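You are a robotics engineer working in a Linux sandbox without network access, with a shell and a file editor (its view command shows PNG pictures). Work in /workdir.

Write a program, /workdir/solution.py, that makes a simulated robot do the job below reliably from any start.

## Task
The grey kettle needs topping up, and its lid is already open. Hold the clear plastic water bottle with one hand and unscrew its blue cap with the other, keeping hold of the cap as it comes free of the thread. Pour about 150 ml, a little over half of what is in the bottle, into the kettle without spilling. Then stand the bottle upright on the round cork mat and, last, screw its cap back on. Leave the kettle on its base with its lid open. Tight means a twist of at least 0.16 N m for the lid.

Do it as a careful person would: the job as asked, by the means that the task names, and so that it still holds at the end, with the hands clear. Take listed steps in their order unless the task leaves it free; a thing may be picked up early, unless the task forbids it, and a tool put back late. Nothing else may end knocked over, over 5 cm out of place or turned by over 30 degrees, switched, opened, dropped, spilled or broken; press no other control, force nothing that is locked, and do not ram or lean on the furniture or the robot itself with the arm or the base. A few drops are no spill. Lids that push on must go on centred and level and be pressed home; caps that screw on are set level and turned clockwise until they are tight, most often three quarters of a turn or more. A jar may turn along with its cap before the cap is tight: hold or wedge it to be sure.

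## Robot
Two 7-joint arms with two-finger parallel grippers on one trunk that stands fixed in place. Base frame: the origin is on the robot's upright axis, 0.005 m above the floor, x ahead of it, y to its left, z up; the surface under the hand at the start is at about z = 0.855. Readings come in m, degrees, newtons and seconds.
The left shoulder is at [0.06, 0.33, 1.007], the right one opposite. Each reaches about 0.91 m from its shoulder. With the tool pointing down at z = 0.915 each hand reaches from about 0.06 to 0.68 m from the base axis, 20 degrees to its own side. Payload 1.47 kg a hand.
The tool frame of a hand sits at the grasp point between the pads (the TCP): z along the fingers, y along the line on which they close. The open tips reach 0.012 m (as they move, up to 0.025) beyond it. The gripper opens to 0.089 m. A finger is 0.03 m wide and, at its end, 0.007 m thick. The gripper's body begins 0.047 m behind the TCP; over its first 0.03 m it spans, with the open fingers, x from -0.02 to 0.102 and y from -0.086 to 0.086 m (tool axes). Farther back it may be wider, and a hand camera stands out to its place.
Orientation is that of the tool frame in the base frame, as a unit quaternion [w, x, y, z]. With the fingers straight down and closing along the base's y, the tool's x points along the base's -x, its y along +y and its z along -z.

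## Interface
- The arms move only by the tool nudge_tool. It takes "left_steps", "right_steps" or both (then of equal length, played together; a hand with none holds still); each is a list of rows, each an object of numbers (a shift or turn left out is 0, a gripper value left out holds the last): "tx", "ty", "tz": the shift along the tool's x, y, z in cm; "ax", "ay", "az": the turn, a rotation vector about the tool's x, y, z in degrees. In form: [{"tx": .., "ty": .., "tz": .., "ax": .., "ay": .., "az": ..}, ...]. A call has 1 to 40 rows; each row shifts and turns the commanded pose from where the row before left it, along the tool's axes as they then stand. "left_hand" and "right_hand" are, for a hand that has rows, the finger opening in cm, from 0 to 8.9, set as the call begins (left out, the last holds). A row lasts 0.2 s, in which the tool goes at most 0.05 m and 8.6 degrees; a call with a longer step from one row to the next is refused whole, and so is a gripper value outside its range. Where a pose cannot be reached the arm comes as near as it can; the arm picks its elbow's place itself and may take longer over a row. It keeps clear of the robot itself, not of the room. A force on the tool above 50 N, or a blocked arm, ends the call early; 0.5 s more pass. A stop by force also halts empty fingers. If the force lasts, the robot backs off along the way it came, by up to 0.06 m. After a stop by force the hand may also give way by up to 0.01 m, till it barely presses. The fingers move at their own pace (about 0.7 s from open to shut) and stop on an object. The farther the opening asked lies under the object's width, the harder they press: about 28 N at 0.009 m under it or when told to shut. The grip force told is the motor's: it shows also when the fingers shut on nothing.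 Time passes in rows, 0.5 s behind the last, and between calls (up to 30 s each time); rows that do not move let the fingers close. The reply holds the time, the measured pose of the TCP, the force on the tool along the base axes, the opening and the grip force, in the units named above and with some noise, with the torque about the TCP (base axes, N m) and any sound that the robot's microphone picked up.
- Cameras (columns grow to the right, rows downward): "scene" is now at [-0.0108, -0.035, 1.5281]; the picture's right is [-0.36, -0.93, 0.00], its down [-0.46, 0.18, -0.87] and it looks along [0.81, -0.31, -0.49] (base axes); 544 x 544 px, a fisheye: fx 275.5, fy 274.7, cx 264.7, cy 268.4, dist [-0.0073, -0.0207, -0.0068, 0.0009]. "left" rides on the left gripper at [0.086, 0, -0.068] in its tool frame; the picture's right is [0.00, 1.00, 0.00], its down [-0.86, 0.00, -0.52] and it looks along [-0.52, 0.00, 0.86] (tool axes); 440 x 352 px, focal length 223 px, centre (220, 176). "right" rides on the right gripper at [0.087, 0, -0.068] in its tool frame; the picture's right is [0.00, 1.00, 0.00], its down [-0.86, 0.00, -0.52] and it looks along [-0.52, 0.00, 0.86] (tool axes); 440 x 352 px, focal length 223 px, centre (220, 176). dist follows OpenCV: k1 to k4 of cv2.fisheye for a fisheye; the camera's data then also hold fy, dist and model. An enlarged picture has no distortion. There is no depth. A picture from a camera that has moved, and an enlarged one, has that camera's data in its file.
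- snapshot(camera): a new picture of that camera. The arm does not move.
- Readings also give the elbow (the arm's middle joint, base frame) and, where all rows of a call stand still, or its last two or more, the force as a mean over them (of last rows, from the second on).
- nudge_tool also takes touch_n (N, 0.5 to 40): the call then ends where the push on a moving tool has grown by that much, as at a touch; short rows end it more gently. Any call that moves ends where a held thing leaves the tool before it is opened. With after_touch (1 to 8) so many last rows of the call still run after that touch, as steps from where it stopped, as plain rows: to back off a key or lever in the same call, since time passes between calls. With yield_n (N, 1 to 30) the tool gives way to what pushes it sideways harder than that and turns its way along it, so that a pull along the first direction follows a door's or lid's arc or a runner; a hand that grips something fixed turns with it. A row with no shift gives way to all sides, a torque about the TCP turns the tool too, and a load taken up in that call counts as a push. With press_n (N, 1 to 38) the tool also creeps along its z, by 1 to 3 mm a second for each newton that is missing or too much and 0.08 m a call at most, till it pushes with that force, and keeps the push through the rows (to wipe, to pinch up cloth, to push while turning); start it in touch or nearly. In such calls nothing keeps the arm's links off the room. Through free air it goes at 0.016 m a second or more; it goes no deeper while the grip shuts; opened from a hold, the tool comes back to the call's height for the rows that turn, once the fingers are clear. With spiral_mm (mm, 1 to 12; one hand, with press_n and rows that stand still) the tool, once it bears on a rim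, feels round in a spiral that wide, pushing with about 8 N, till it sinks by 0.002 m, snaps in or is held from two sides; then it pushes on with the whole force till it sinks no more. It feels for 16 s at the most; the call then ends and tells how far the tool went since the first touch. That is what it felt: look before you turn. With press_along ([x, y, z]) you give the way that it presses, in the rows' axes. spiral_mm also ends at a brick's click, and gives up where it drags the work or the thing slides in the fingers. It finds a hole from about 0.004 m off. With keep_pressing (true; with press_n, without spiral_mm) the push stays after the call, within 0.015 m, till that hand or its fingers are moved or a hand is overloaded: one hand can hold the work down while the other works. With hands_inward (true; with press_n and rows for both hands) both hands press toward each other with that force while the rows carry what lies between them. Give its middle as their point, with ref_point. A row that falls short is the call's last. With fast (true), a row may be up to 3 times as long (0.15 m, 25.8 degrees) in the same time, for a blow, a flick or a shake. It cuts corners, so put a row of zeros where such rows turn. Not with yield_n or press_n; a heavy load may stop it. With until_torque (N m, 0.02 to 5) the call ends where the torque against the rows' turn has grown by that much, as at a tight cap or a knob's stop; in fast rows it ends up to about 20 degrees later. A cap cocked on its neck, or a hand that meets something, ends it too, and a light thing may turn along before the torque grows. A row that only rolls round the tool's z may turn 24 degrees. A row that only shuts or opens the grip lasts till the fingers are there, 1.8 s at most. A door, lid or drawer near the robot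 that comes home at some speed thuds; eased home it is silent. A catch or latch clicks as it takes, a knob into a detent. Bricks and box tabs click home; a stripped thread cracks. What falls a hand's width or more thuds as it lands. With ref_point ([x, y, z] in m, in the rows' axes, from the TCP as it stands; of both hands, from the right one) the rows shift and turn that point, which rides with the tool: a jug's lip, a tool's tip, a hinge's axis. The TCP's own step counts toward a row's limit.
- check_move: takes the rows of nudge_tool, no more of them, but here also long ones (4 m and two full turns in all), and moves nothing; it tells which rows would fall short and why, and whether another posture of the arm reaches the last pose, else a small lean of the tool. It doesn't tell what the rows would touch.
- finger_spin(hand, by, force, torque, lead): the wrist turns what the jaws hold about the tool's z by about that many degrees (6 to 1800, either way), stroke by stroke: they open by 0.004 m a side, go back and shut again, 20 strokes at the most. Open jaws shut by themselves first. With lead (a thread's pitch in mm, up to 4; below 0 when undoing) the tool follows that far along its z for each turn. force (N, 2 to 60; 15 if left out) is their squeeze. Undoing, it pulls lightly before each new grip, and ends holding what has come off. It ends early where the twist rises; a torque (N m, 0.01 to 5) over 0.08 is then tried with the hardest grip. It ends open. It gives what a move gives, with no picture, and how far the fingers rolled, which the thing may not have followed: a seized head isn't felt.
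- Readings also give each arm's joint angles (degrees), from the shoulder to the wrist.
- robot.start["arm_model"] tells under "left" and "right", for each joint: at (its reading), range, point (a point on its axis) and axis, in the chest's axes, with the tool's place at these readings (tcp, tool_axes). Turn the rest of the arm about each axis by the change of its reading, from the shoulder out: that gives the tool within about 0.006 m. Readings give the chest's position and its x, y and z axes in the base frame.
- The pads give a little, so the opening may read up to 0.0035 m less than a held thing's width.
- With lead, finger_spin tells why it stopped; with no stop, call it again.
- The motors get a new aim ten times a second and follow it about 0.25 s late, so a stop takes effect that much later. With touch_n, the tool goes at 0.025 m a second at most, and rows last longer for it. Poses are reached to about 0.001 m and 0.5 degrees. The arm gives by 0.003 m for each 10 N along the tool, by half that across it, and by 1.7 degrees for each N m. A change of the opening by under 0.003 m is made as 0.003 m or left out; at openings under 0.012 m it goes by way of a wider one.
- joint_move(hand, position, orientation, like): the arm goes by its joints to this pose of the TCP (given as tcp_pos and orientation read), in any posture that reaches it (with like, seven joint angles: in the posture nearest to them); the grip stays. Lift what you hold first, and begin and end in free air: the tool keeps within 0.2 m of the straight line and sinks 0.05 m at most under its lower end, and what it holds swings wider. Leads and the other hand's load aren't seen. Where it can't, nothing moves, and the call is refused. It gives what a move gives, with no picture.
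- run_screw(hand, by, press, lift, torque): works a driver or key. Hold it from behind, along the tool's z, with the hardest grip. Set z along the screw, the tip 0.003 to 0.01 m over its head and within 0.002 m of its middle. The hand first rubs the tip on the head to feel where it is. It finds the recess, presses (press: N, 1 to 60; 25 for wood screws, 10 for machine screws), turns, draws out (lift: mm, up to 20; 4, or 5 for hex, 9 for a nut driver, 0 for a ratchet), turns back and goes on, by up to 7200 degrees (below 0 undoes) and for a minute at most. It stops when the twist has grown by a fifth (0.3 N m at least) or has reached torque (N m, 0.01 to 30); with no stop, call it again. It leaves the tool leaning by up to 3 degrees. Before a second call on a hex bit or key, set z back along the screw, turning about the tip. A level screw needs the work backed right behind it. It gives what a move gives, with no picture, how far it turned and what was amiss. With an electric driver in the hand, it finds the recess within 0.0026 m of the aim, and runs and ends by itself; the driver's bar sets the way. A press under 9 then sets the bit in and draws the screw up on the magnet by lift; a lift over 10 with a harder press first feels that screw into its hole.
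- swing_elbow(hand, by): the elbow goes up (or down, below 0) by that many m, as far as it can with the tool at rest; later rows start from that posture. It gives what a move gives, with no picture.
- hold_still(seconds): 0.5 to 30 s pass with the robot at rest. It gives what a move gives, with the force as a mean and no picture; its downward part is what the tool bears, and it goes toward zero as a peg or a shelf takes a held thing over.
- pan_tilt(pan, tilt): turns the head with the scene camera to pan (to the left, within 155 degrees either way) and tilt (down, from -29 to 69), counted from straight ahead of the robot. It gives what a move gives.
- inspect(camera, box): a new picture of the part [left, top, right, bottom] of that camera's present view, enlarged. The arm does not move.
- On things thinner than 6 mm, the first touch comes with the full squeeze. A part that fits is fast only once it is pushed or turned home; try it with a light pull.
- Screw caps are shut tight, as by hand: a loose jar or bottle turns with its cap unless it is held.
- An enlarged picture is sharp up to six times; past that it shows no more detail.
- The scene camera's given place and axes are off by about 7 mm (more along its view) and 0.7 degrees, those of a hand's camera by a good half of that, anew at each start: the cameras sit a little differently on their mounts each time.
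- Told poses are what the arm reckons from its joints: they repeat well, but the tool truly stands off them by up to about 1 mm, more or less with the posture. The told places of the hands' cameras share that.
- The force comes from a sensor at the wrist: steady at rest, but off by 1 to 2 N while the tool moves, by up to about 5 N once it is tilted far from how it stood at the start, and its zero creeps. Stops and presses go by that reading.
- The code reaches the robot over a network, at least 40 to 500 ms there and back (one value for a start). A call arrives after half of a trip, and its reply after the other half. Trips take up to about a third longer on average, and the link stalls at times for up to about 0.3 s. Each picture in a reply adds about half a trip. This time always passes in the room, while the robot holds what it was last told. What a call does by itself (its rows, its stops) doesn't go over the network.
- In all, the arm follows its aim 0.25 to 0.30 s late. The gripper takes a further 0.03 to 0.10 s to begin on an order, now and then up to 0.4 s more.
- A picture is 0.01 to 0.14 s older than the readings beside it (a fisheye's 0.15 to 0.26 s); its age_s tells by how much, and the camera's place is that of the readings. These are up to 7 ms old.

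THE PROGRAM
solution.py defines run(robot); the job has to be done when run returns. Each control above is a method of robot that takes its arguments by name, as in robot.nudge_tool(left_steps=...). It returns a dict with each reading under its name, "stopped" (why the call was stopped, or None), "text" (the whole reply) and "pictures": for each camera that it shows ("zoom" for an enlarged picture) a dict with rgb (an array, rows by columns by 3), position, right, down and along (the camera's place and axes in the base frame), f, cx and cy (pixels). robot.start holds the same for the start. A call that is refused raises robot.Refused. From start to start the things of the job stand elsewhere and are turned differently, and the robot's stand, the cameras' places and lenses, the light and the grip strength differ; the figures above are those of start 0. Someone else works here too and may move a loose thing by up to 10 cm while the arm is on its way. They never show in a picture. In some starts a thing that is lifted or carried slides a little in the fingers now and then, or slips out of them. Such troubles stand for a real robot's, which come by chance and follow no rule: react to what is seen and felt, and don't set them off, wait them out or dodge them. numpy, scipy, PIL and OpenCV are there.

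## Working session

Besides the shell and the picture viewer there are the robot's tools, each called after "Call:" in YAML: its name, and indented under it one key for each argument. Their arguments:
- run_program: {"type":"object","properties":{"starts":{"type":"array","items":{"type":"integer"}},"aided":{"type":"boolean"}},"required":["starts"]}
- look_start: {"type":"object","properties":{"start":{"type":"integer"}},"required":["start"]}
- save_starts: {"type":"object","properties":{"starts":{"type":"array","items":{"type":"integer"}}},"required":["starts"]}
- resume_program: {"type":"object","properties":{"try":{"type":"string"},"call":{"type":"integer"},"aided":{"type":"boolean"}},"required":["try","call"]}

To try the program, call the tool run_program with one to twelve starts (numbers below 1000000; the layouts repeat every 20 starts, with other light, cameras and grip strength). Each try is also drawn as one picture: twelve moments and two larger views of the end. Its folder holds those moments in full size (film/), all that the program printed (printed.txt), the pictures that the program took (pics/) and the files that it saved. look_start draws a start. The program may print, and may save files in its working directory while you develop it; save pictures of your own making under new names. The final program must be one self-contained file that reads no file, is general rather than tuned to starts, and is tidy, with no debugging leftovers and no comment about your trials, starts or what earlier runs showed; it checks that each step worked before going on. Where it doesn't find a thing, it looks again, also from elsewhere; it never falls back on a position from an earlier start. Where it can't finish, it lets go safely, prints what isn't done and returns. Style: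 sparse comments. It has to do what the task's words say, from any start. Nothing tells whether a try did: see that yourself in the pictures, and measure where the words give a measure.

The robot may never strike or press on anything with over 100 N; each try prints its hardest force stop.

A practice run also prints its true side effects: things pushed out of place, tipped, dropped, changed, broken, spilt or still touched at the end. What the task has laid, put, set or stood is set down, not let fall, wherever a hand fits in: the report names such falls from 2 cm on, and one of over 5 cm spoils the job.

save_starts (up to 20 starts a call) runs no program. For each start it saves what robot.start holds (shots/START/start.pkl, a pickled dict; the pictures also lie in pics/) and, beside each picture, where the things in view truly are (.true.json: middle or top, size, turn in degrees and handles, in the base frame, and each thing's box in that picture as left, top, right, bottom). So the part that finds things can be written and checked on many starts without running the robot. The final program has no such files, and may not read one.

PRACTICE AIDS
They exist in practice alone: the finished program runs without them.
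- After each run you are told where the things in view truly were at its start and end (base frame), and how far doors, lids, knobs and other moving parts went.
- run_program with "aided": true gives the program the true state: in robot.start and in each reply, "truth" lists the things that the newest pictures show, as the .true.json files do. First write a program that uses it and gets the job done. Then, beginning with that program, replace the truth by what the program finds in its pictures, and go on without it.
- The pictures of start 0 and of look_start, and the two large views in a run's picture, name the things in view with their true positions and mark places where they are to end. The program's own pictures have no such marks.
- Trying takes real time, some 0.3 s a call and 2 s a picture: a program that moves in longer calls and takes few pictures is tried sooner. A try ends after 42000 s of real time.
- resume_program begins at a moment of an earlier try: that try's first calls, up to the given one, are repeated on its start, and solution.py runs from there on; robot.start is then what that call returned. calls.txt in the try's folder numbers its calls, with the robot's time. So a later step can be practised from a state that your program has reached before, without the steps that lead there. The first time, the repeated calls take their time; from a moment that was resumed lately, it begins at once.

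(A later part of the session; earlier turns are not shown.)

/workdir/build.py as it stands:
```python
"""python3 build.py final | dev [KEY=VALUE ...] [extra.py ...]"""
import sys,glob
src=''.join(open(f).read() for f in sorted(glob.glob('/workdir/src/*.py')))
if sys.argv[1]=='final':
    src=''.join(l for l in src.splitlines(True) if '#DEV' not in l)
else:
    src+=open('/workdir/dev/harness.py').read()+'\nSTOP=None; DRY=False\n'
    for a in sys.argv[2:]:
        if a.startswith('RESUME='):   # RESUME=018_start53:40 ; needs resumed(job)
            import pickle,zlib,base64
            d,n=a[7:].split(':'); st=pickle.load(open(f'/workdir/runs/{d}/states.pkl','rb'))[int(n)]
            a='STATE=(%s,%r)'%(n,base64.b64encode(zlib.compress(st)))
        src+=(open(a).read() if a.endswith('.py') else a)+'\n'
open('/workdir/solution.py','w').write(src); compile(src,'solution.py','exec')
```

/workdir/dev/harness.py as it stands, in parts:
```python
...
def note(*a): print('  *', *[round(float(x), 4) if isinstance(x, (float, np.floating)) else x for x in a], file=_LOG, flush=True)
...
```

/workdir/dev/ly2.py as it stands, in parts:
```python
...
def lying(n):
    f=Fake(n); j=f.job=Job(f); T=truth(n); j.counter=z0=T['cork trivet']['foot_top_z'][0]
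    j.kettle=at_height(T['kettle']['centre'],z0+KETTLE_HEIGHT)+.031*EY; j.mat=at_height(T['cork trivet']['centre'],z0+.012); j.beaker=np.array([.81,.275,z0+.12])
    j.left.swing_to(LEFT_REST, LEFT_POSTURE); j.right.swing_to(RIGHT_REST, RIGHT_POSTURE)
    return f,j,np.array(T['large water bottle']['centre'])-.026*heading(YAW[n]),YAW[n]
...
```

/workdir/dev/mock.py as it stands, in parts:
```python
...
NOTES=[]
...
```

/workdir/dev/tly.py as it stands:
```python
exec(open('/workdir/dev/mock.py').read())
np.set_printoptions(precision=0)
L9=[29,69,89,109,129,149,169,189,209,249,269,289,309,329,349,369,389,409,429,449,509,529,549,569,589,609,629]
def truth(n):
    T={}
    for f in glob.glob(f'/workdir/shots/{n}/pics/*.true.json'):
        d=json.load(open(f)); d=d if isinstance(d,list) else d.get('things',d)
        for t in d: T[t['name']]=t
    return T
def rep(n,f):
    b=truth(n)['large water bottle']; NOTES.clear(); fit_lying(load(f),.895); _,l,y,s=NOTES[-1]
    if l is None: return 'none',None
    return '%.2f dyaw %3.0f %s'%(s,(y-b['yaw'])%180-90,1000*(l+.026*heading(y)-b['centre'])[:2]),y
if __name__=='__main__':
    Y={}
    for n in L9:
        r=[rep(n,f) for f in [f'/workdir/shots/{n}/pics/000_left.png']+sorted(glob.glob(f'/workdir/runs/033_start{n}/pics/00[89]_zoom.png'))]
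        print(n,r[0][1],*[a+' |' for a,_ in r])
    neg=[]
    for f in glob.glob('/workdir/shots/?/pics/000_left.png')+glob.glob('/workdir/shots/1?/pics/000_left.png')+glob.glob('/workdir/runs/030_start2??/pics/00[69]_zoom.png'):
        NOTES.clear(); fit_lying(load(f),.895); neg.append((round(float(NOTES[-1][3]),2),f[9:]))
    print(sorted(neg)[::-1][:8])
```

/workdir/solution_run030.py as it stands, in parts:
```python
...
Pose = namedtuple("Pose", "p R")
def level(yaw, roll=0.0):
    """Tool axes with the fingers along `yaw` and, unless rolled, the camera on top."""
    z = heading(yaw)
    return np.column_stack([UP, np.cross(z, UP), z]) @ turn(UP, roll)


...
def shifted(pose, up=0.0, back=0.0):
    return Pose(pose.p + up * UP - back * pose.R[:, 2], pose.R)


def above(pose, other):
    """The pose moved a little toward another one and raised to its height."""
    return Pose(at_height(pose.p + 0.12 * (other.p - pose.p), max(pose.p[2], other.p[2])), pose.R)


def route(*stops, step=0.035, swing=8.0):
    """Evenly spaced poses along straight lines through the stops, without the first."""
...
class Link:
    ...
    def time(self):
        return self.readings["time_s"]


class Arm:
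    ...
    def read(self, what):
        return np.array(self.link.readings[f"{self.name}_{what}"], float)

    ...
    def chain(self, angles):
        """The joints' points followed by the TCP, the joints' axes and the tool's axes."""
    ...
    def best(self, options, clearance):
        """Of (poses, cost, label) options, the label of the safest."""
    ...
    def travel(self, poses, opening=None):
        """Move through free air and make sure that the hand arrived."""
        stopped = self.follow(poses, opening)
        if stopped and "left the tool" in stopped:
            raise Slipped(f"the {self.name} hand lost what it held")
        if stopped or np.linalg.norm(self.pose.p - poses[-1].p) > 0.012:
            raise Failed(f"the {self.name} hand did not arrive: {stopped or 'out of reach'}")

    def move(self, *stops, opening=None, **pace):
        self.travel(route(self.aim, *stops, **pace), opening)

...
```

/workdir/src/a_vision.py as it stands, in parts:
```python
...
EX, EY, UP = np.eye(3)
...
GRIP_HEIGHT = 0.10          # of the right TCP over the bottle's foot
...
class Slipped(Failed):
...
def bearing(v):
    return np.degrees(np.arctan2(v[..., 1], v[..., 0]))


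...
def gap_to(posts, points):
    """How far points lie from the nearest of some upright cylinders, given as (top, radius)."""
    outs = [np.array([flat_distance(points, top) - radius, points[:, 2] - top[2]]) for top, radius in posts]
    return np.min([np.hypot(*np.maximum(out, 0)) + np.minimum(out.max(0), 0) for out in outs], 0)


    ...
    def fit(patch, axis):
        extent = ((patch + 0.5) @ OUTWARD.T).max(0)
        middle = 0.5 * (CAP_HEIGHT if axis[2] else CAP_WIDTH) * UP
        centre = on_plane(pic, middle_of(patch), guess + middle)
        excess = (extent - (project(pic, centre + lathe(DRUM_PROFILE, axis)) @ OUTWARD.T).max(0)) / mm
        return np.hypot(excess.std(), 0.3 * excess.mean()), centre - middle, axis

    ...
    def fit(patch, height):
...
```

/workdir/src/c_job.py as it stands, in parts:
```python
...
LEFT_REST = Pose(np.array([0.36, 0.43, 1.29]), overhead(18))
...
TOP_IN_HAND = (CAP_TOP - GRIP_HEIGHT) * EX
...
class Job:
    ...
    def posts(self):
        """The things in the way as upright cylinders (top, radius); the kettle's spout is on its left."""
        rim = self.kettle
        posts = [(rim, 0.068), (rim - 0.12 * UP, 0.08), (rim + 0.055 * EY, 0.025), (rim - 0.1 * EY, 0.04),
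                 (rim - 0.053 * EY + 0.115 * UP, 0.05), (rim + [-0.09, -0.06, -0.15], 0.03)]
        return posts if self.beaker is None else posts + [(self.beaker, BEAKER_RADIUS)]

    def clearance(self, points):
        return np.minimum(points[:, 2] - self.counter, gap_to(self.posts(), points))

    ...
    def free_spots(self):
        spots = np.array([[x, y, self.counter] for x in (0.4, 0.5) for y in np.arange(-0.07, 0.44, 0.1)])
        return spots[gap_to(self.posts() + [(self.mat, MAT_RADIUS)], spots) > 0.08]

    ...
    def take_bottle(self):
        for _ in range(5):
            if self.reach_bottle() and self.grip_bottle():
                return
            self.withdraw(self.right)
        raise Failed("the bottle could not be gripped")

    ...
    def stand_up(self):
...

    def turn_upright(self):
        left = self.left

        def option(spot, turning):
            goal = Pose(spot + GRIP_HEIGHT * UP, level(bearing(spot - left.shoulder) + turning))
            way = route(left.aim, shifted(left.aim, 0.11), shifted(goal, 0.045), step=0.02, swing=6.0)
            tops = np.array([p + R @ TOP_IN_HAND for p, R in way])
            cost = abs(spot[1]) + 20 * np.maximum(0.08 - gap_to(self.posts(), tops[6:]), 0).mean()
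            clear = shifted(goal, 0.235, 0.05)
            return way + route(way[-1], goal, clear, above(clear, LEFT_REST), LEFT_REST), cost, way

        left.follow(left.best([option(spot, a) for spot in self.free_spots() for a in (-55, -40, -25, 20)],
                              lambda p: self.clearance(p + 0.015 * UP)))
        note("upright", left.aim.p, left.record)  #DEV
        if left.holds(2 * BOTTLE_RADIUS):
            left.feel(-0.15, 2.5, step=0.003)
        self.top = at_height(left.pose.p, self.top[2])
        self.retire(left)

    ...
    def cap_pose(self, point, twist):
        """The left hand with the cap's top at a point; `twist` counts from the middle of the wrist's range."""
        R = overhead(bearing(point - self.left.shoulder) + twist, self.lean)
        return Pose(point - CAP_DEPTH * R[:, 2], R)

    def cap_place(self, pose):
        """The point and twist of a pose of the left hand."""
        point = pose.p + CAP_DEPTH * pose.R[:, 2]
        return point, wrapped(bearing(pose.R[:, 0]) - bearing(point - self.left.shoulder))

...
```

```bash
cd /workdir && cat dev/ly2.py dev/harness.py
```

```text
exec(open('/workdir/dev/tly.py').read().split("if __name__")[0])
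np.set_printoptions(precision=2)
YAW={29:325,69:86,89:279,109:319,129:265,149:344,169:28,189:329,209:338,249:6,269:244,289:233,309:332,329:291,349:356,369:163,389:93,409:248,429:8,449:267,509:273,529:275,549:353,569:347,589:308,609:10,629:294}
def lying(n):
    f=Fake(n); j=f.job=Job(f); T=truth(n); j.counter=z0=T['cork trivet']['foot_top_z'][0]
    j.kettle=at_height(T['kettle']['centre'],z0+KETTLE_HEIGHT)+.031*EY; j.mat=at_height(T['cork trivet']['centre'],z0+.012); j.beaker=np.array([.81,.275,z0+.12])
    j.left.swing_to(LEFT_REST, LEFT_POSTURE); j.right.swing_to(RIGHT_REST, RIGHT_POSTURE)
    return f,j,np.array(T['large water bottle']['centre'])-.026*heading(YAW[n]),YAW[n]
def why(arm,poses,clearance):
    ms=list(arm.margins(poses,clearance)); k=int(np.argmin(np.maximum(ms,-.3))); q=arm.read('joint angles')
    for p in poses[:k+1]: q,miss=arm.solve(p,q)
    pose=poses[k]; points=arm.chain(q)[0]
    centres = np.vstack([np.linspace(points[3], points[5], 6), np.linspace(points[6], pose.p, 4)[:2],points[6] - 0.097 * pose.R[:, 2], pose.p + HAND_BALLS @ pose.R.T])
    c=clearance(centres)-np.r_[np.full(9, 0.05), np.full(len(HAND_BALLS), 0.025)]; M=np.minimum(q-arm.limits[0],arm.limits[1]-q)
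    return min(ms),'%.2f@%d/%d %s'%(min(ms),k,len(ms),'miss' if miss>.001 else 'ball%d'%c.argmin() if c.min()/.04<=ms[k]+1e-6 else 'j%d'%(M.argmin()+1))
if __name__=='__main__':
  for n in L9:
    f,j,label,yaw=lying(n); out=[]
    for arm in (j.left,j.right):
        R=[]
        for roll in (0,-20,20):
            grip=Pose(label,overhead(yaw)@turn(EX,roll))
            R.append((*why(arm,route(arm.aim,Pose(arm.aim.p,overhead(0)),shifted(grip,0,.26),grip),lambda p:np.minimum(LEFT_LIMIT-p[:,1],gap_to(j.posts(),p))),roll))
        out.append('%s %s roll %d'%(arm.name[0],*max(R)[1:]))
    print(n,label[:2],yaw,*out,sep=' | ')
  print(j.left.limits)


# ---- dev harness
import time as _time, traceback as _tb
np.set_printoptions(precision=4, suppress=True, linewidth=200)
_LOG = open('log.txt', 'w')
def note(*a): print('  *', *[round(float(x), 4) if isinstance(x, (float, np.floating)) else x for x in a], file=_LOG, flush=True)
class _Spy:
    def __init__(s, robot):
        s.r = robot; s.start = robot.start; s.Refused = robot.Refused; s.n = 0; s.th = {}; s.truth(robot.start)
    def truth(s, r):
        for t in r.get('truth', []):
            if t['name'] in ('large water bottle', 'lid', 'cork trivet', 'kettle base'):
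                v = (t.get('centre'), t.get('yaw'), t.get('tilt'))
                if s.th.get(t['name']) != v: print('      T', t['name'], *v, file=_LOG)
                s.th[t['name']] = v
    def __getattr__(s, name):
        def call(**kw):
            _save_state(s.n); w = _time.time(); s.n += 1
            if HOOK: kw = HOOK(s, name, kw) or kw
            try: r = getattr(s.r, name)(**kw)
            except s.Refused as e:
                print(s.n, name, 'REFUSED', e, file=_LOG, flush=True); raise
            hands = [h for h in ('left', 'right') if h + '_steps' in kw or kw.get('hand') == h] or (['right'] if name == 'hold_still' else [])
            arg = {k: (len(v) if k.endswith('steps') else v) for k, v in kw.items() if k not in ('position', 'orientation', 'like', 'hand', 'press_along', 'box')}
            out = [s.n, name[:6], ' '.join('%s=%s' % (k.replace('_steps', ''), round(v, 2) if isinstance(v, float) else v) for k, v in arg.items()), 't', r.get('time_s'), 'w%.0f' % (_time.time() - w)]
            for h in hands:
                if h + '_contact_force' in r:
                    out += [r[h + '_tcp_pos'], 'F', r.get(h + '_mean force') or r[h + '_contact_force'], *([r[h + '_contact_force'][2]] if name == 'hold_still' else []), 'M', r[h + '_moment'], 'o', r[h + '_opening'], 'q', [round(v) for v in r[h + '_joint angles']]]
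            ex = [l for l in r['text'].split('\n') if not l.startswith(('left_', 'right_', 'time_s', 'chest', 'head', 'left joints', 'right joints')) and 'of its own' not in l]
            print(*out, *(['!!', ex] if ex else []), file=_LOG); s.truth(r); _LOG.flush()
            return r
        return call
import pickle as _pk, base64 as _b64, zlib as _z
HOOK = None; JOB = None; STATE = None; _STATES = {}
def _plain(v):
    if isinstance(v, Pose): return ('Pose', v.p, v.R)
    if isinstance(v, dict): return {k: (('rgb', x.shape) if k == 'rgb' else _plain(x)) for k, x in v.items() if k != 'truth'}
    return v
def _rich(v):
    if isinstance(v, tuple) and len(v) and isinstance(v[0], str): return Pose(*v[1:]) if v[0] == 'Pose' else np.zeros(v[1], np.uint8)
    if isinstance(v, dict): return {k: _rich(x) for k, x in v.items()}
    return v
def _save_state(n):
    if JOB is None: return
    _STATES[n] = _pk.dumps(_plain(dict(job={k: v for k, v in vars(JOB).items() if k not in ('link', 'left', 'right') and not callable(v)}, readings=JOB.link.readings,
                     **{h: {k: v for k, v in vars(getattr(JOB, h)).items() if k != 'link' and not callable(v)} for h in ('left', 'right')})), 2)
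_init = Job.__init__
def _job_init(self, robot):
    global JOB
    _init(self, robot); JOB = self
Job.__init__ = _job_init
_run = run
def run(robot):
    global SPY
    SPY = _Spy(robot)
    try:
        if STATE:
            SPY.n = STATE[0]; st = _rich(_pk.loads(_z.decompress(_b64.b64decode(STATE[1]))))
            pics = {h: st[h]['first_picture'] for h in ('left', 'right')}
            SPY.start = {**st['readings'], **robot.start, 'pictures': pics}
            job = Job(SPY); vars(job).update(st['job']); vars(job.left).update(st['left']); vars(job.right).update(st['right'])
            if np.allclose(job.top_in_hand, TOP_IN_HAND): job.top_in_hand = TOP_IN_HAND
            resumed(job)
        else: _run(SPY)
    except Exception: note(_tb.format_exc()); print(_tb.format_exc()[-400:])
    _pk.dump(_STATES, open('states.pkl', 'wb'))
```

```bash
cd /workdir && python3 - <<'E'
s=open('src/c_job.py').read()
old=s[s.index("    def turn_upright(self):"):s.index('        note("upright"')]
new='''    def turn_upright(self):
        """Carry the lying bottle to a free spot, point it ahead there and tip it onto its foot."""
        left = self.left
        now = self.cap_place(left.aim)[1]

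        def option(spot, twist):
            goal = Pose(spot + GRIP_HEIGHT * UP, level(bearing(spot - left.shoulder) + twist))
            twisting = [self.cap_pose(goal.p + 0.035 * UP, t) for t in np.linspace(now, twist, 4)]
            way = route(left.aim, shifted(left.aim, 0.11), *twisting, shifted(goal, 0.045), step=0.02, swing=6.0)
            tops = np.array([p + R @ TOP_IN_HAND for p, R in way])
            cost = abs(spot[1]) + 10 * max(0.05 - gap_to(self.posts(), tops[10:]).min(), 0)
            clear = shifted(goal, 0.235, 0.05)
            return way + route(way[-1], goal, clear, above(clear, LEFT_REST), LEFT_REST), cost, way

        left.follow(left.best([option(spot, twist) for spot in self.free_spots() for twist in (-45, -35)],
                              lambda p: self.clearance(p + 0.015 * UP)))
'''
open('src/c_job.py','w').write(s.replace(old,new))
E
cat > dev/ly7.py <<'E'
exec(open('/workdir/dev/ly2.py').read().split("if __name__=='__main__':\n  for")[0])
import sys
for n in ([int(a) for a in sys.argv[1:]] or L9):
    f,j,label,yaw=lying(n); left=j.left; S=dict(l=label); NOTES.clear(); t=time.time()
    j.close_up=lambda *a,**k:None; globals().update(fit_lying=lambda p,z:(S['l'],yaw))
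    def sight(arm,poses,guess,radius,fit):
        for p in poses: arm.travel(p)
        return fit(None) if arm is left else guess
    j.sight=sight; j.search=lambda name,g,c:c(S['l'],None); left.holds=j.right.holds=lambda w:True
    fol=left.follow; info=[]
    def follow(poses,opening=None,**o):
        if o.get('touch_n')==8: S['l']=S['l']+poses[-1].p-left.aim.p; note('drag',S['l'][:2])
        r=fol(poses,opening,**o)
        if sys._getframe(1).f_code.co_name=='turn_upright':
            g=np.array([min(gap_to(j.posts(),np.array([p+R[:,0]*a]))[0]-rad for a,rad in ((-.085,.035),(0,.035),(.06,.035),(.145,.016))) for p,R in poses])
            info.append('gap0 %.3f min %.3f@%d/%d q %s'%(g[0],g.min(),g.argmin(),len(g),left.read('joint angles').round().astype(int)))
        return r
    left.follow=follow; left.feel=lambda d,*a,**k:left.move(shifted(left.aim,-.045 if d<-.1 else max(d,-.038))) or True
    j.find_bottle=lambda:j.top; j.glance_at_top=lambda g:g; j.head_camera=f.start['pictures']['scene']
    try: j.stand_up(); j.take_bottle(); res='ok'
    except Failed as e: res=str(e)
    Q=np.array(f.qs['left']); M=np.minimum(Q-left.limits[0],left.limits[1]-Q)
    print(n,label[:2],yaw,'K',j.kettle[:2],'M',j.mat[:2],res,'lim %.0f j%d'%(M.min(),M.min(0).argmin()+1),*['%s %s %.2f;'%(a[0],a[1][:2] if a[0]!='plan grip' else '',a[-1] if a[0]!='drag' else 0) for a in NOTES if a[0]!='grip lying'][:7],*info)
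E
head -20 dev/tly.py; python3 build.py dev DRY=True; python3 dev/ly7.py
```

```text
exec(open('/workdir/dev/mock.py').read())
np.set_printoptions(precision=0)
L9=[29,69,89,109,129,149,169,189,209,249,269,289,309,329,349,369,389,409,429,449,509,529,549,569,589,609,629]
def truth(n):
    T={}
    for f in glob.glob(f'/workdir/shots/{n}/pics/*.true.json'):
        d=json.load(open(f)); d=d if isinstance(d,list) else d.get('things',d)
        for t in d: T[t['name']]=t
    return T
def rep(n,f):
    b=truth(n)['large water bottle']; NOTES.clear(); fit_lying(load(f),.895); _,l,y,s=NOTES[-1]
    if l is None: return 'none',None
    return '%.2f dyaw %3.0f %s'%(s,(y-b['yaw'])%180-90,1000*(l+.026*heading(y)-b['centre'])[:2]),y
if __name__=='__main__':
    Y={}
    for n in L9:
        r=[rep(n,f) for f in [f'/workdir/shots/{n}/pics/000_left.png']+sorted(glob.glob(f'/workdir/runs/033_start{n}/pics/00[89]_zoom.png'))]
        print(n,r[0][1],*[a+' |' for a,_ in r])
    neg=[]
    for f in glob.glob('/workdir/shots/?/pics/000_left.png')+glob.glob('/workdir/shots/1?/pics/000_left.png')+glob.glob('/workdir/runs/030_start2??/pics/00[69]_zoom.png'):
29 [0.49 0.05] 325 K [ 0.63 -0.13] M [0.52 0.18] ok lim 21 j7 upright [0.4  0.03] 0.83; plan grip  0.94; gap0 0.005 min 0.005@0/35 q [   6   -4    5  150  102   82 -146]
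69 [0.85 0.05] 86 K [ 0.63 -0.13] M [0.52 0.18] the bottle lies out of the left hand's reach lim 59 j6
89 [0.4 0.3] 279 K [ 0.63 -0.13] M [0.52 0.18] ok lim 23 j7 upright [0.4  0.03] 0.88; plan grip  0.98; gap0 0.258 min 0.130@25/41 q [  30   -7  -18  150  101   79 -145]
109 [0.46 0.06] 319 K [ 0.63 -0.13] M [0.52 0.18] ok lim 22 j7 upright [0.4  0.03] 0.88; plan grip  0.96; gap0 0.011 min 0.011@0/34 q [   4   -5    7  150  103   82 -146]
129 [0.63 0.36] 265 K [ 0.63 -0.13] M [0.52 0.18] ok lim 22 j7 upright [0.4  0.03] 0.88; plan grip  0.97; gap0 0.111 min 0.111@0/50 q [  -1   -6   12  150  103   82 -145]
149 [0.43 0.01] 344 K [ 0.63 -0.13] M [0.52 0.18] ok lim 20 j7 upright [0.4  0.03] 0.88; plan grip  0.92; gap0 0.020 min 0.020@0/35 q [   8   -4    4  150  102   82 -147]
169 [ 0.59 -0.01] 28 K [ 0.63 -0.13] M [0.52 0.18] ok lim 21 j7 drag [0.5  0.04] 0.00; upright [0.4  0.03] 0.85; plan grip  0.94; gap0 0.094 min 0.048@20/45 q [  16   -4   -5  150  102   81 -147]
189 [0.52 0.41] 329 K [ 0.63 -0.13] M [0.52 0.18] ok lim 23 j7 upright [0.4  0.03] 0.88; plan grip  0.98; gap0 0.118 min 0.101@21/44 q [  18   -6   -6  150  102   81 -145]
209 [0.42 0.02] 338 K [ 0.63 -0.13] M [0.52 0.18] ok lim 20 j7 upright [0.4  0.03] 0.88; plan grip  0.92; gap0 0.025 min 0.025@0/35 q [   6   -4    5  150  103   82 -147]
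249 [ 0.52 -0.36] 6 K [ 0.63 -0.13] M [0.52 0.18] the bottle lies out of the left hand's reach lim 59 j6
269 [ 0.39 -0.16] 244 K [ 0.63 -0.13] M [0.52 0.18] ok lim 9 j2 upright [ 0.4  -0.07] 0.15; plan grip  0.91; gap0 0.084 min 0.084@0/29 q [-51 102  85 140 -55   9 -46]
289 [ 0.51 -0.08] 233 K [ 0.63 -0.13] M [0.52 0.18] ok lim 17 j2 drag [0.45 0.  ] 0.00; upright [0.4  0.03] 0.85; plan grip  0.99; gap0 0.106 min 0.106@0/33 q [-75  96  84 156 -35   7 -62]
309 [0.42 0.23] 332 K [ 0.63 -0.13] M [0.52 0.18] ok lim 23 j7 upright [0.4  0.03] 0.97; plan grip  0.98; gap0 0.201 min 0.063@15/37 q [  14   -6   -3  150  102   81 -144]
329 [0.64 0.25] 291 K [ 0.63 -0.13] M [0.52 0.18] ok lim 22 j7 upright [0.4  0.03] 0.88; plan grip  0.96; gap0 0.093 min 0.068@12/41 q [   3   -5    8  150  103   82 -145]
349 [ 0.59 -0.  ] 356 K [ 0.63 -0.13] M [0.52 0.18] ok lim 21 j7 drag [0.5  0.04] 0.00; upright [0.4  0.03] 0.88; plan grip  0.93; gap0 0.063 min 0.049@16/42 q [  10   -4    1  150  102   82 -147]
369 [ 0.76 -0.05] 163 K [ 0.63 -0.13] M [0.52 0.18] ok lim 21 j2 drag [ 0.67 -0.02] 0.00; drag [0.58 0.02] 0.00; upright [0.4  0.03] 0.35; plan grip  0.91; gap0 0.017 min 0.012@7/51 q [-75  93  84 157 -18   5 -79]
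389 [ 0.5  -0.08] 93 K [ 0.63 -0.13] M [0.52 0.18] ok lim 21 j7 drag [0.44 0.01] 0.00; upright [0.4  0.03] 0.83; plan grip  0.94; gap0 0.077 min 0.050@29/54 q [   7   -4    4  150  102   82 -146]
409 [0.43 0.31] 248 K [ 0.63 -0.13] M [0.51 0.18] ok lim 22 j7 upright [0.4  0.03] 0.85; plan grip  0.97; gap0 0.290 min 0.130@32/48 q [  37   -6  -25  150  101   79 -146]
429 [ 0.57 -0.01] 8 K [ 0.63 -0.13] M [0.52 0.18] ok lim 21 j7 drag [0.48 0.04] 0.00; upright [0.4  0.03] 0.85; plan grip  0.93; gap0 0.078 min 0.048@16/41 q [  12   -4    0  150  102   82 -147]
449 [0.55 0.41] 267 K [ 0.63 -0.13] M [0.52 0.18] ok lim 22 j7 upright [0.4  0.03] 0.88; plan grip  0.97; gap0 0.203 min 0.130@38/54 q [  17   -6   -5  150  102   81 -145]
509 [0.61 0.22] 273 K [ 0.63 -0.13] M [0.52 0.18] ok lim 22 j7 upright [0.4  0.03] 0.88; plan grip  0.96; gap0 0.106 min 0.087@8/41 q [  -1   -5   12  150  103   82 -145]
529 [0.46 0.34] 275 K [ 0.63 -0.13] M [0.52 0.18] ok lim 23 j7 upright [0.4  0.03] 0.88; plan grip  0.98; gap0 0.259 min 0.130@30/46 q [  21   -6   -9  150  102   80 -145]
549 [ 0.36 -0.02] 353 K [ 0.63 -0.13] M [0.52 0.18] ok lim 21 j7 upright [0.4  0.03] 0.88; plan grip  0.95; gap0 0.062 min 0.049@15/40 q [   8   -5    3  150  102   82 -146]
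569 [0.52 0.09] 347 K [ 0.63 -0.13] M [0.52 0.19] ok lim 21 j7 upright [0.4  0.03] 0.85; plan grip  0.93; gap0 0.093 min 0.046@9/40 q [  11   -4    1  150  102   82 -147]
589 [0.67 0.35] 308 K [ 0.63 -0.13] M [0.55 0.19] ok lim 22 j7 upright [0.4  0.03] 0.71; plan grip  0.96; gap0 0.009 min 0.009@0/45 q [   6   -5    5  150  102   82 -146]
609 [ 0.64 -0.  ] 10 K [ 0.63 -0.13] M [0.51 0.17] ok lim 21 j7 drag [0.54 0.03] 0.00; upright [0.4  0.03] 0.58; plan grip  0.94; gap0 0.059 min 0.048@19/44 q [  13   -4   -2  150  102   82 -147]
629 [0.5  0.18] 294 K [ 0.63 -0.13] M [0.52 0.18] ok lim 22 j7 upright [0.4  0.03] 0.97; plan grip  0.96; gap0 0.097 min 0.088@8/33 q [   2   -5    9  150  103   82 -145]
```

```bash
cd /workdir && cat >> dev/ly7.py <<'E'
    if sys.argv[1:]:
        for q in Q[-100::4]: print('   ',q.round().astype(int),left.chain(q)[0][3],left.chain(q)[0][-1])
E
python3 dev/ly7.py 269 289 | cut -c1-150; cat dev/mock.py | head -60
```

```text
269 [ 0.39 -0.16] 244 K [ 0.63 -0.13] M [0.52 0.18] ok lim 9 j2 upright [ 0.4  -0.07] 0.15; plan grip  0.91; gap0 0.084 min 0.084@0/29 q [-51 102  85 
    [ 16  33  80  59 -35 111 -16] [0.2  0.23 1.25] [ 0.31 -0.13  1.18]
    [ 16  35  85  58 -38 113 -41] [0.21 0.23 1.24] [ 0.31 -0.13  1.18]
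    [ 16  38  89  58 -42 114 -67] [0.22 0.23 1.24] [ 0.31 -0.13  1.18]
    [ 16  35  84  58 -38 113 -40] [0.21 0.23 1.24] [ 0.31 -0.13  1.18]
    [ 12  43  80  66 -43 101 -38] [0.25 0.24 1.22] [ 0.38 -0.15  1.09]
    [  7  48  78  81 -47  87 -34] [0.28 0.25 1.19] [ 0.39 -0.16  0.98]
    [  5  52  74  89 -51  78 -31] [0.3  0.26 1.17] [ 0.39 -0.16  0.9 ]
    [  5  53  74  90 -52  77 -31] [0.3  0.26 1.17] [ 0.39 -0.16  0.9 ]
    [  5  51  76  87 -50  81 -32] [0.29 0.26 1.18] [ 0.39 -0.16  0.93]
    [  8  47  78  77 -46  90 -35] [0.27 0.25 1.2 ] [ 0.39 -0.16  1.01]
    [-11  42  87  92 -42  87 -33] [0.26 0.32 1.22] [ 0.4  -0.09  1.01]
    [-15  38  87  95 -38  84 -19] [0.25 0.33 1.24] [ 0.4  -0.07  1.02]
    [-39  48 102 115 -39  59 -20] [0.26 0.42 1.21] [ 0.4  -0.07  1.02]
    [-49  64 101 130 -46  35 -23] [0.27 0.49 1.15] [ 0.4  -0.07  1.01]
    [-51  82  92 138 -52  15 -33] [0.28 0.52 1.05] [ 0.4  -0.07  1.01]
    [-51 102  85 140 -55   9 -46] [0.28 0.52 0.94] [ 0.4  -0.07  1.01]
    [-53 107  79 139 -56  10 -52] [0.27 0.52 0.91] [ 0.4  -0.07  0.97]
    [-57 105  86 142 -53  14 -48] [0.26 0.54 0.93] [ 0.4  -0.04  1.02]
    [-56  98 100 141 -48  16 -39] [0.27 0.54 0.97] [ 0.4  -0.03  1.11]
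    [-54  93 113 135 -42  21 -31] [0.27 0.54 1.01] [ 0.4  -0.02  1.2 ]
    [-56  91 126 129 -35  32 -27] [0.26 0.55 1.03] [0.4  0.03 1.29]
    [-83  80 138 132 -29  44   1] [0.13 0.6  1.1 ] [0.39 0.13 1.29]
    [-100   70  148  120  -23   69   18] [0.04 0.59 1.15] [0.38 0.22 1.29]
    [-110   55  149  100  -21   97   28] [0.01 0.54 1.21] [0.37 0.31 1.29]
    [-114   36  140   79  -25  121   29] [0.04 0.47 1.27] [0.36 0.41 1.29]
289 [ 0.51 -0.08] 233 K [ 0.63 -0.13] M [0.52 0.18] ok lim 17 j2 drag [0.45 0.  ] 0.00; upright [0.4  0.03] 0.85; plan grip  0.99; gap0 0.106 min 0.10
    [  5  28  71  60 -28 109 -33] [0.21 0.27 1.26] [ 0.4  -0.06  1.19]
    [  4  30  76  59 -31 110 -59] [0.21 0.27 1.25] [ 0.4  -0.06  1.19]
    [  3  31  78  59 -33 110 -68] [0.22 0.27 1.25] [ 0.4  -0.06  1.19]
    [-24  28  87  88 -28  91 -67] [0.21 0.34 1.26] [ 0.44 -0.01  1.09]
    [-29  32  85 104 -33  75 -63] [0.22 0.36 1.25] [0.45 0.   0.98]
    [-26  35  78 112 -38  65 -60] [0.24 0.36 1.24] [0.45 0.   0.91]
    [-25  36  77 112 -39  64 -59] [0.25 0.36 1.24] [0.45 0.   0.9 ]
    [-28  34  80 109 -36  69 -61] [0.23 0.36 1.25] [0.45 0.   0.93]
    [-30  30  86 101 -31  78 -64] [0.22 0.36 1.26] [0.45 0.   1.01]
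    [-51  27 106 113 -27  77 -60] [0.18 0.39 1.27] [0.4  0.03 1.02]
    [-54  23 106 113 -23  75 -45] [0.16 0.38 1.28] [0.4  0.03 1.02]
    [-58  19 108 113 -19  74 -30] [0.15 0.37 1.29] [0.4  0.03 1.02]
    [-72  40 117 130 -25  53 -28] [0.16 0.48 1.25] [0.4  0.03 1.02]
    [-77  57 111 145 -28  31 -35] [0.16 0.55 1.18] [0.4  0.03 1.02]
    [-76  76  97 153 -32  12 -48] [0.18 0.59 1.08] [0.4  0.03 1.02]
    [-75  96  84 156 -35   7 -62] [0.19 0.6  0.97] [0.4  0.03 1.02]
    [-76  99  76 155 -38   7 -68] [0.18 0.6  0.95] [0.4  0.03 0.97]
    [-82  99  85 157 -35  13 -63] [0.15 0.61 0.96] [0.4  0.06 1.02]
    [-81  95 102 155 -29  16 -51] [0.16 0.61 0.99] [0.4  0.07 1.11]
    [-78  91 118 148 -24  21 -41] [0.17 0.61 1.02] [0.4  0.08 1.2 ]
    [-78  89 130 138 -18  32 -35] [0.16 0.61 1.04] [0.39 0.12 1.29]
    [-102   78  141  134  -13   45  -11] [0.03 0.61 1.11] [0.38 0.19 1.29]
    [-117   66  149  120  -12   69    7] [-0.03  0.56  1.17] [0.38 0.27 1.29]
    [-125   50  150  101  -14   95   18] [-0.03  0.5   1.23] [0.37 0.34 1.29]
    [-129   30  143   80  -18  118   21] [0.02 0.44 1.28] [0.36 0.41 1.29]
import pickle,glob,json,sys,time
src=''.join(open(f).read() for f in sorted(glob.glob('/workdir/src/*.py')))
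exec(src)
np.set_printoptions(precision=2,suppress=True,linewidth=200)
NOTES=[]
def note(*a): NOTES.append(a)
STOP=None; DRY=True
def layout(n):
    T={}
    for f in glob.glob(f'/workdir/shots/{n}/**/*.true.json',recursive=True):
        d=json.load(open(f)); d=d if isinstance(d,list) else d.get('things',d)
        for t in d: T[t['name']]=t
    z0=T['large water bottle']['foot_top_z'][0]
    return z0,at_height(T['large water bottle']['centre'],z0+CAP_TOP),at_height(T['kettle']['centre'],z0+KETTLE_HEIGHT)+.031*EY,at_height(T['cork trivet']['centre'],z0+.012)
class Fake:
    class Refused(Exception): pass
    def __init__(s,n): s.start=pickle.load(open(f'/workdir/shots/{n}/start.pkl','rb')); s.qs={'left':[],'right':[]}
    def put(s,h,pose,q):
        s.qs[h].append(q)
        return {h+'_tcp_pos':pose.p,h+'_orientation':np.roll(Rotation.from_matrix(pose.R).as_quat(),1),h+'_joint angles':q,'stopped':None}
    def joint_move(s,hand,position,orientation,like): return s.put(hand,Pose(np.array(position),Rotation.from_quat(np.roll(orientation,-1)).as_matrix()),np.array(like))
    def nudge_tool(s,**kw):
        h='left' if 'left_steps' in kw else 'right'; arm=getattr(s.job,h); p,R=arm.pose; q=arm.read('joint angles')
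        for r in kw[h+'_steps']:
            t=np.array([r['tx'],r['ty'],r['tz']])/100; a=np.array([r['ax'],r['ay'],r['az']])
            assert np.linalg.norm(t)<=.05 and (np.linalg.norm(a)<=8.6 or (np.abs(a[:2]).max()<1e-4 and abs(a[2])<=24)),r
            p=p+R@t; R=R@Rotation.from_rotvec(a,degrees=True).as_matrix(); q=arm.solve(Pose(p,R),q)[0]; s.qs[h].append(q)
        return s.put(h,Pose(p,R),q)
def make(n):
    f=Fake(n); j=f.job=Job(f); j.counter,j.top,j.kettle,j.mat=layout(n)
    j.find_kettle=lambda:j.kettle; j.find_mat=lambda:j.mat; j.glance_at_kettle=lambda g:g
    return f,j

from PIL import Image
def load(p):
    d=json.load(open(p.replace('.png','.json'))); d={k:(np.array(v) if isinstance(v,list) and k!='dist' else v) for k,v in d.items()}; d['rgb']=np.array(Image.open(p).convert('RGB')); return d
```

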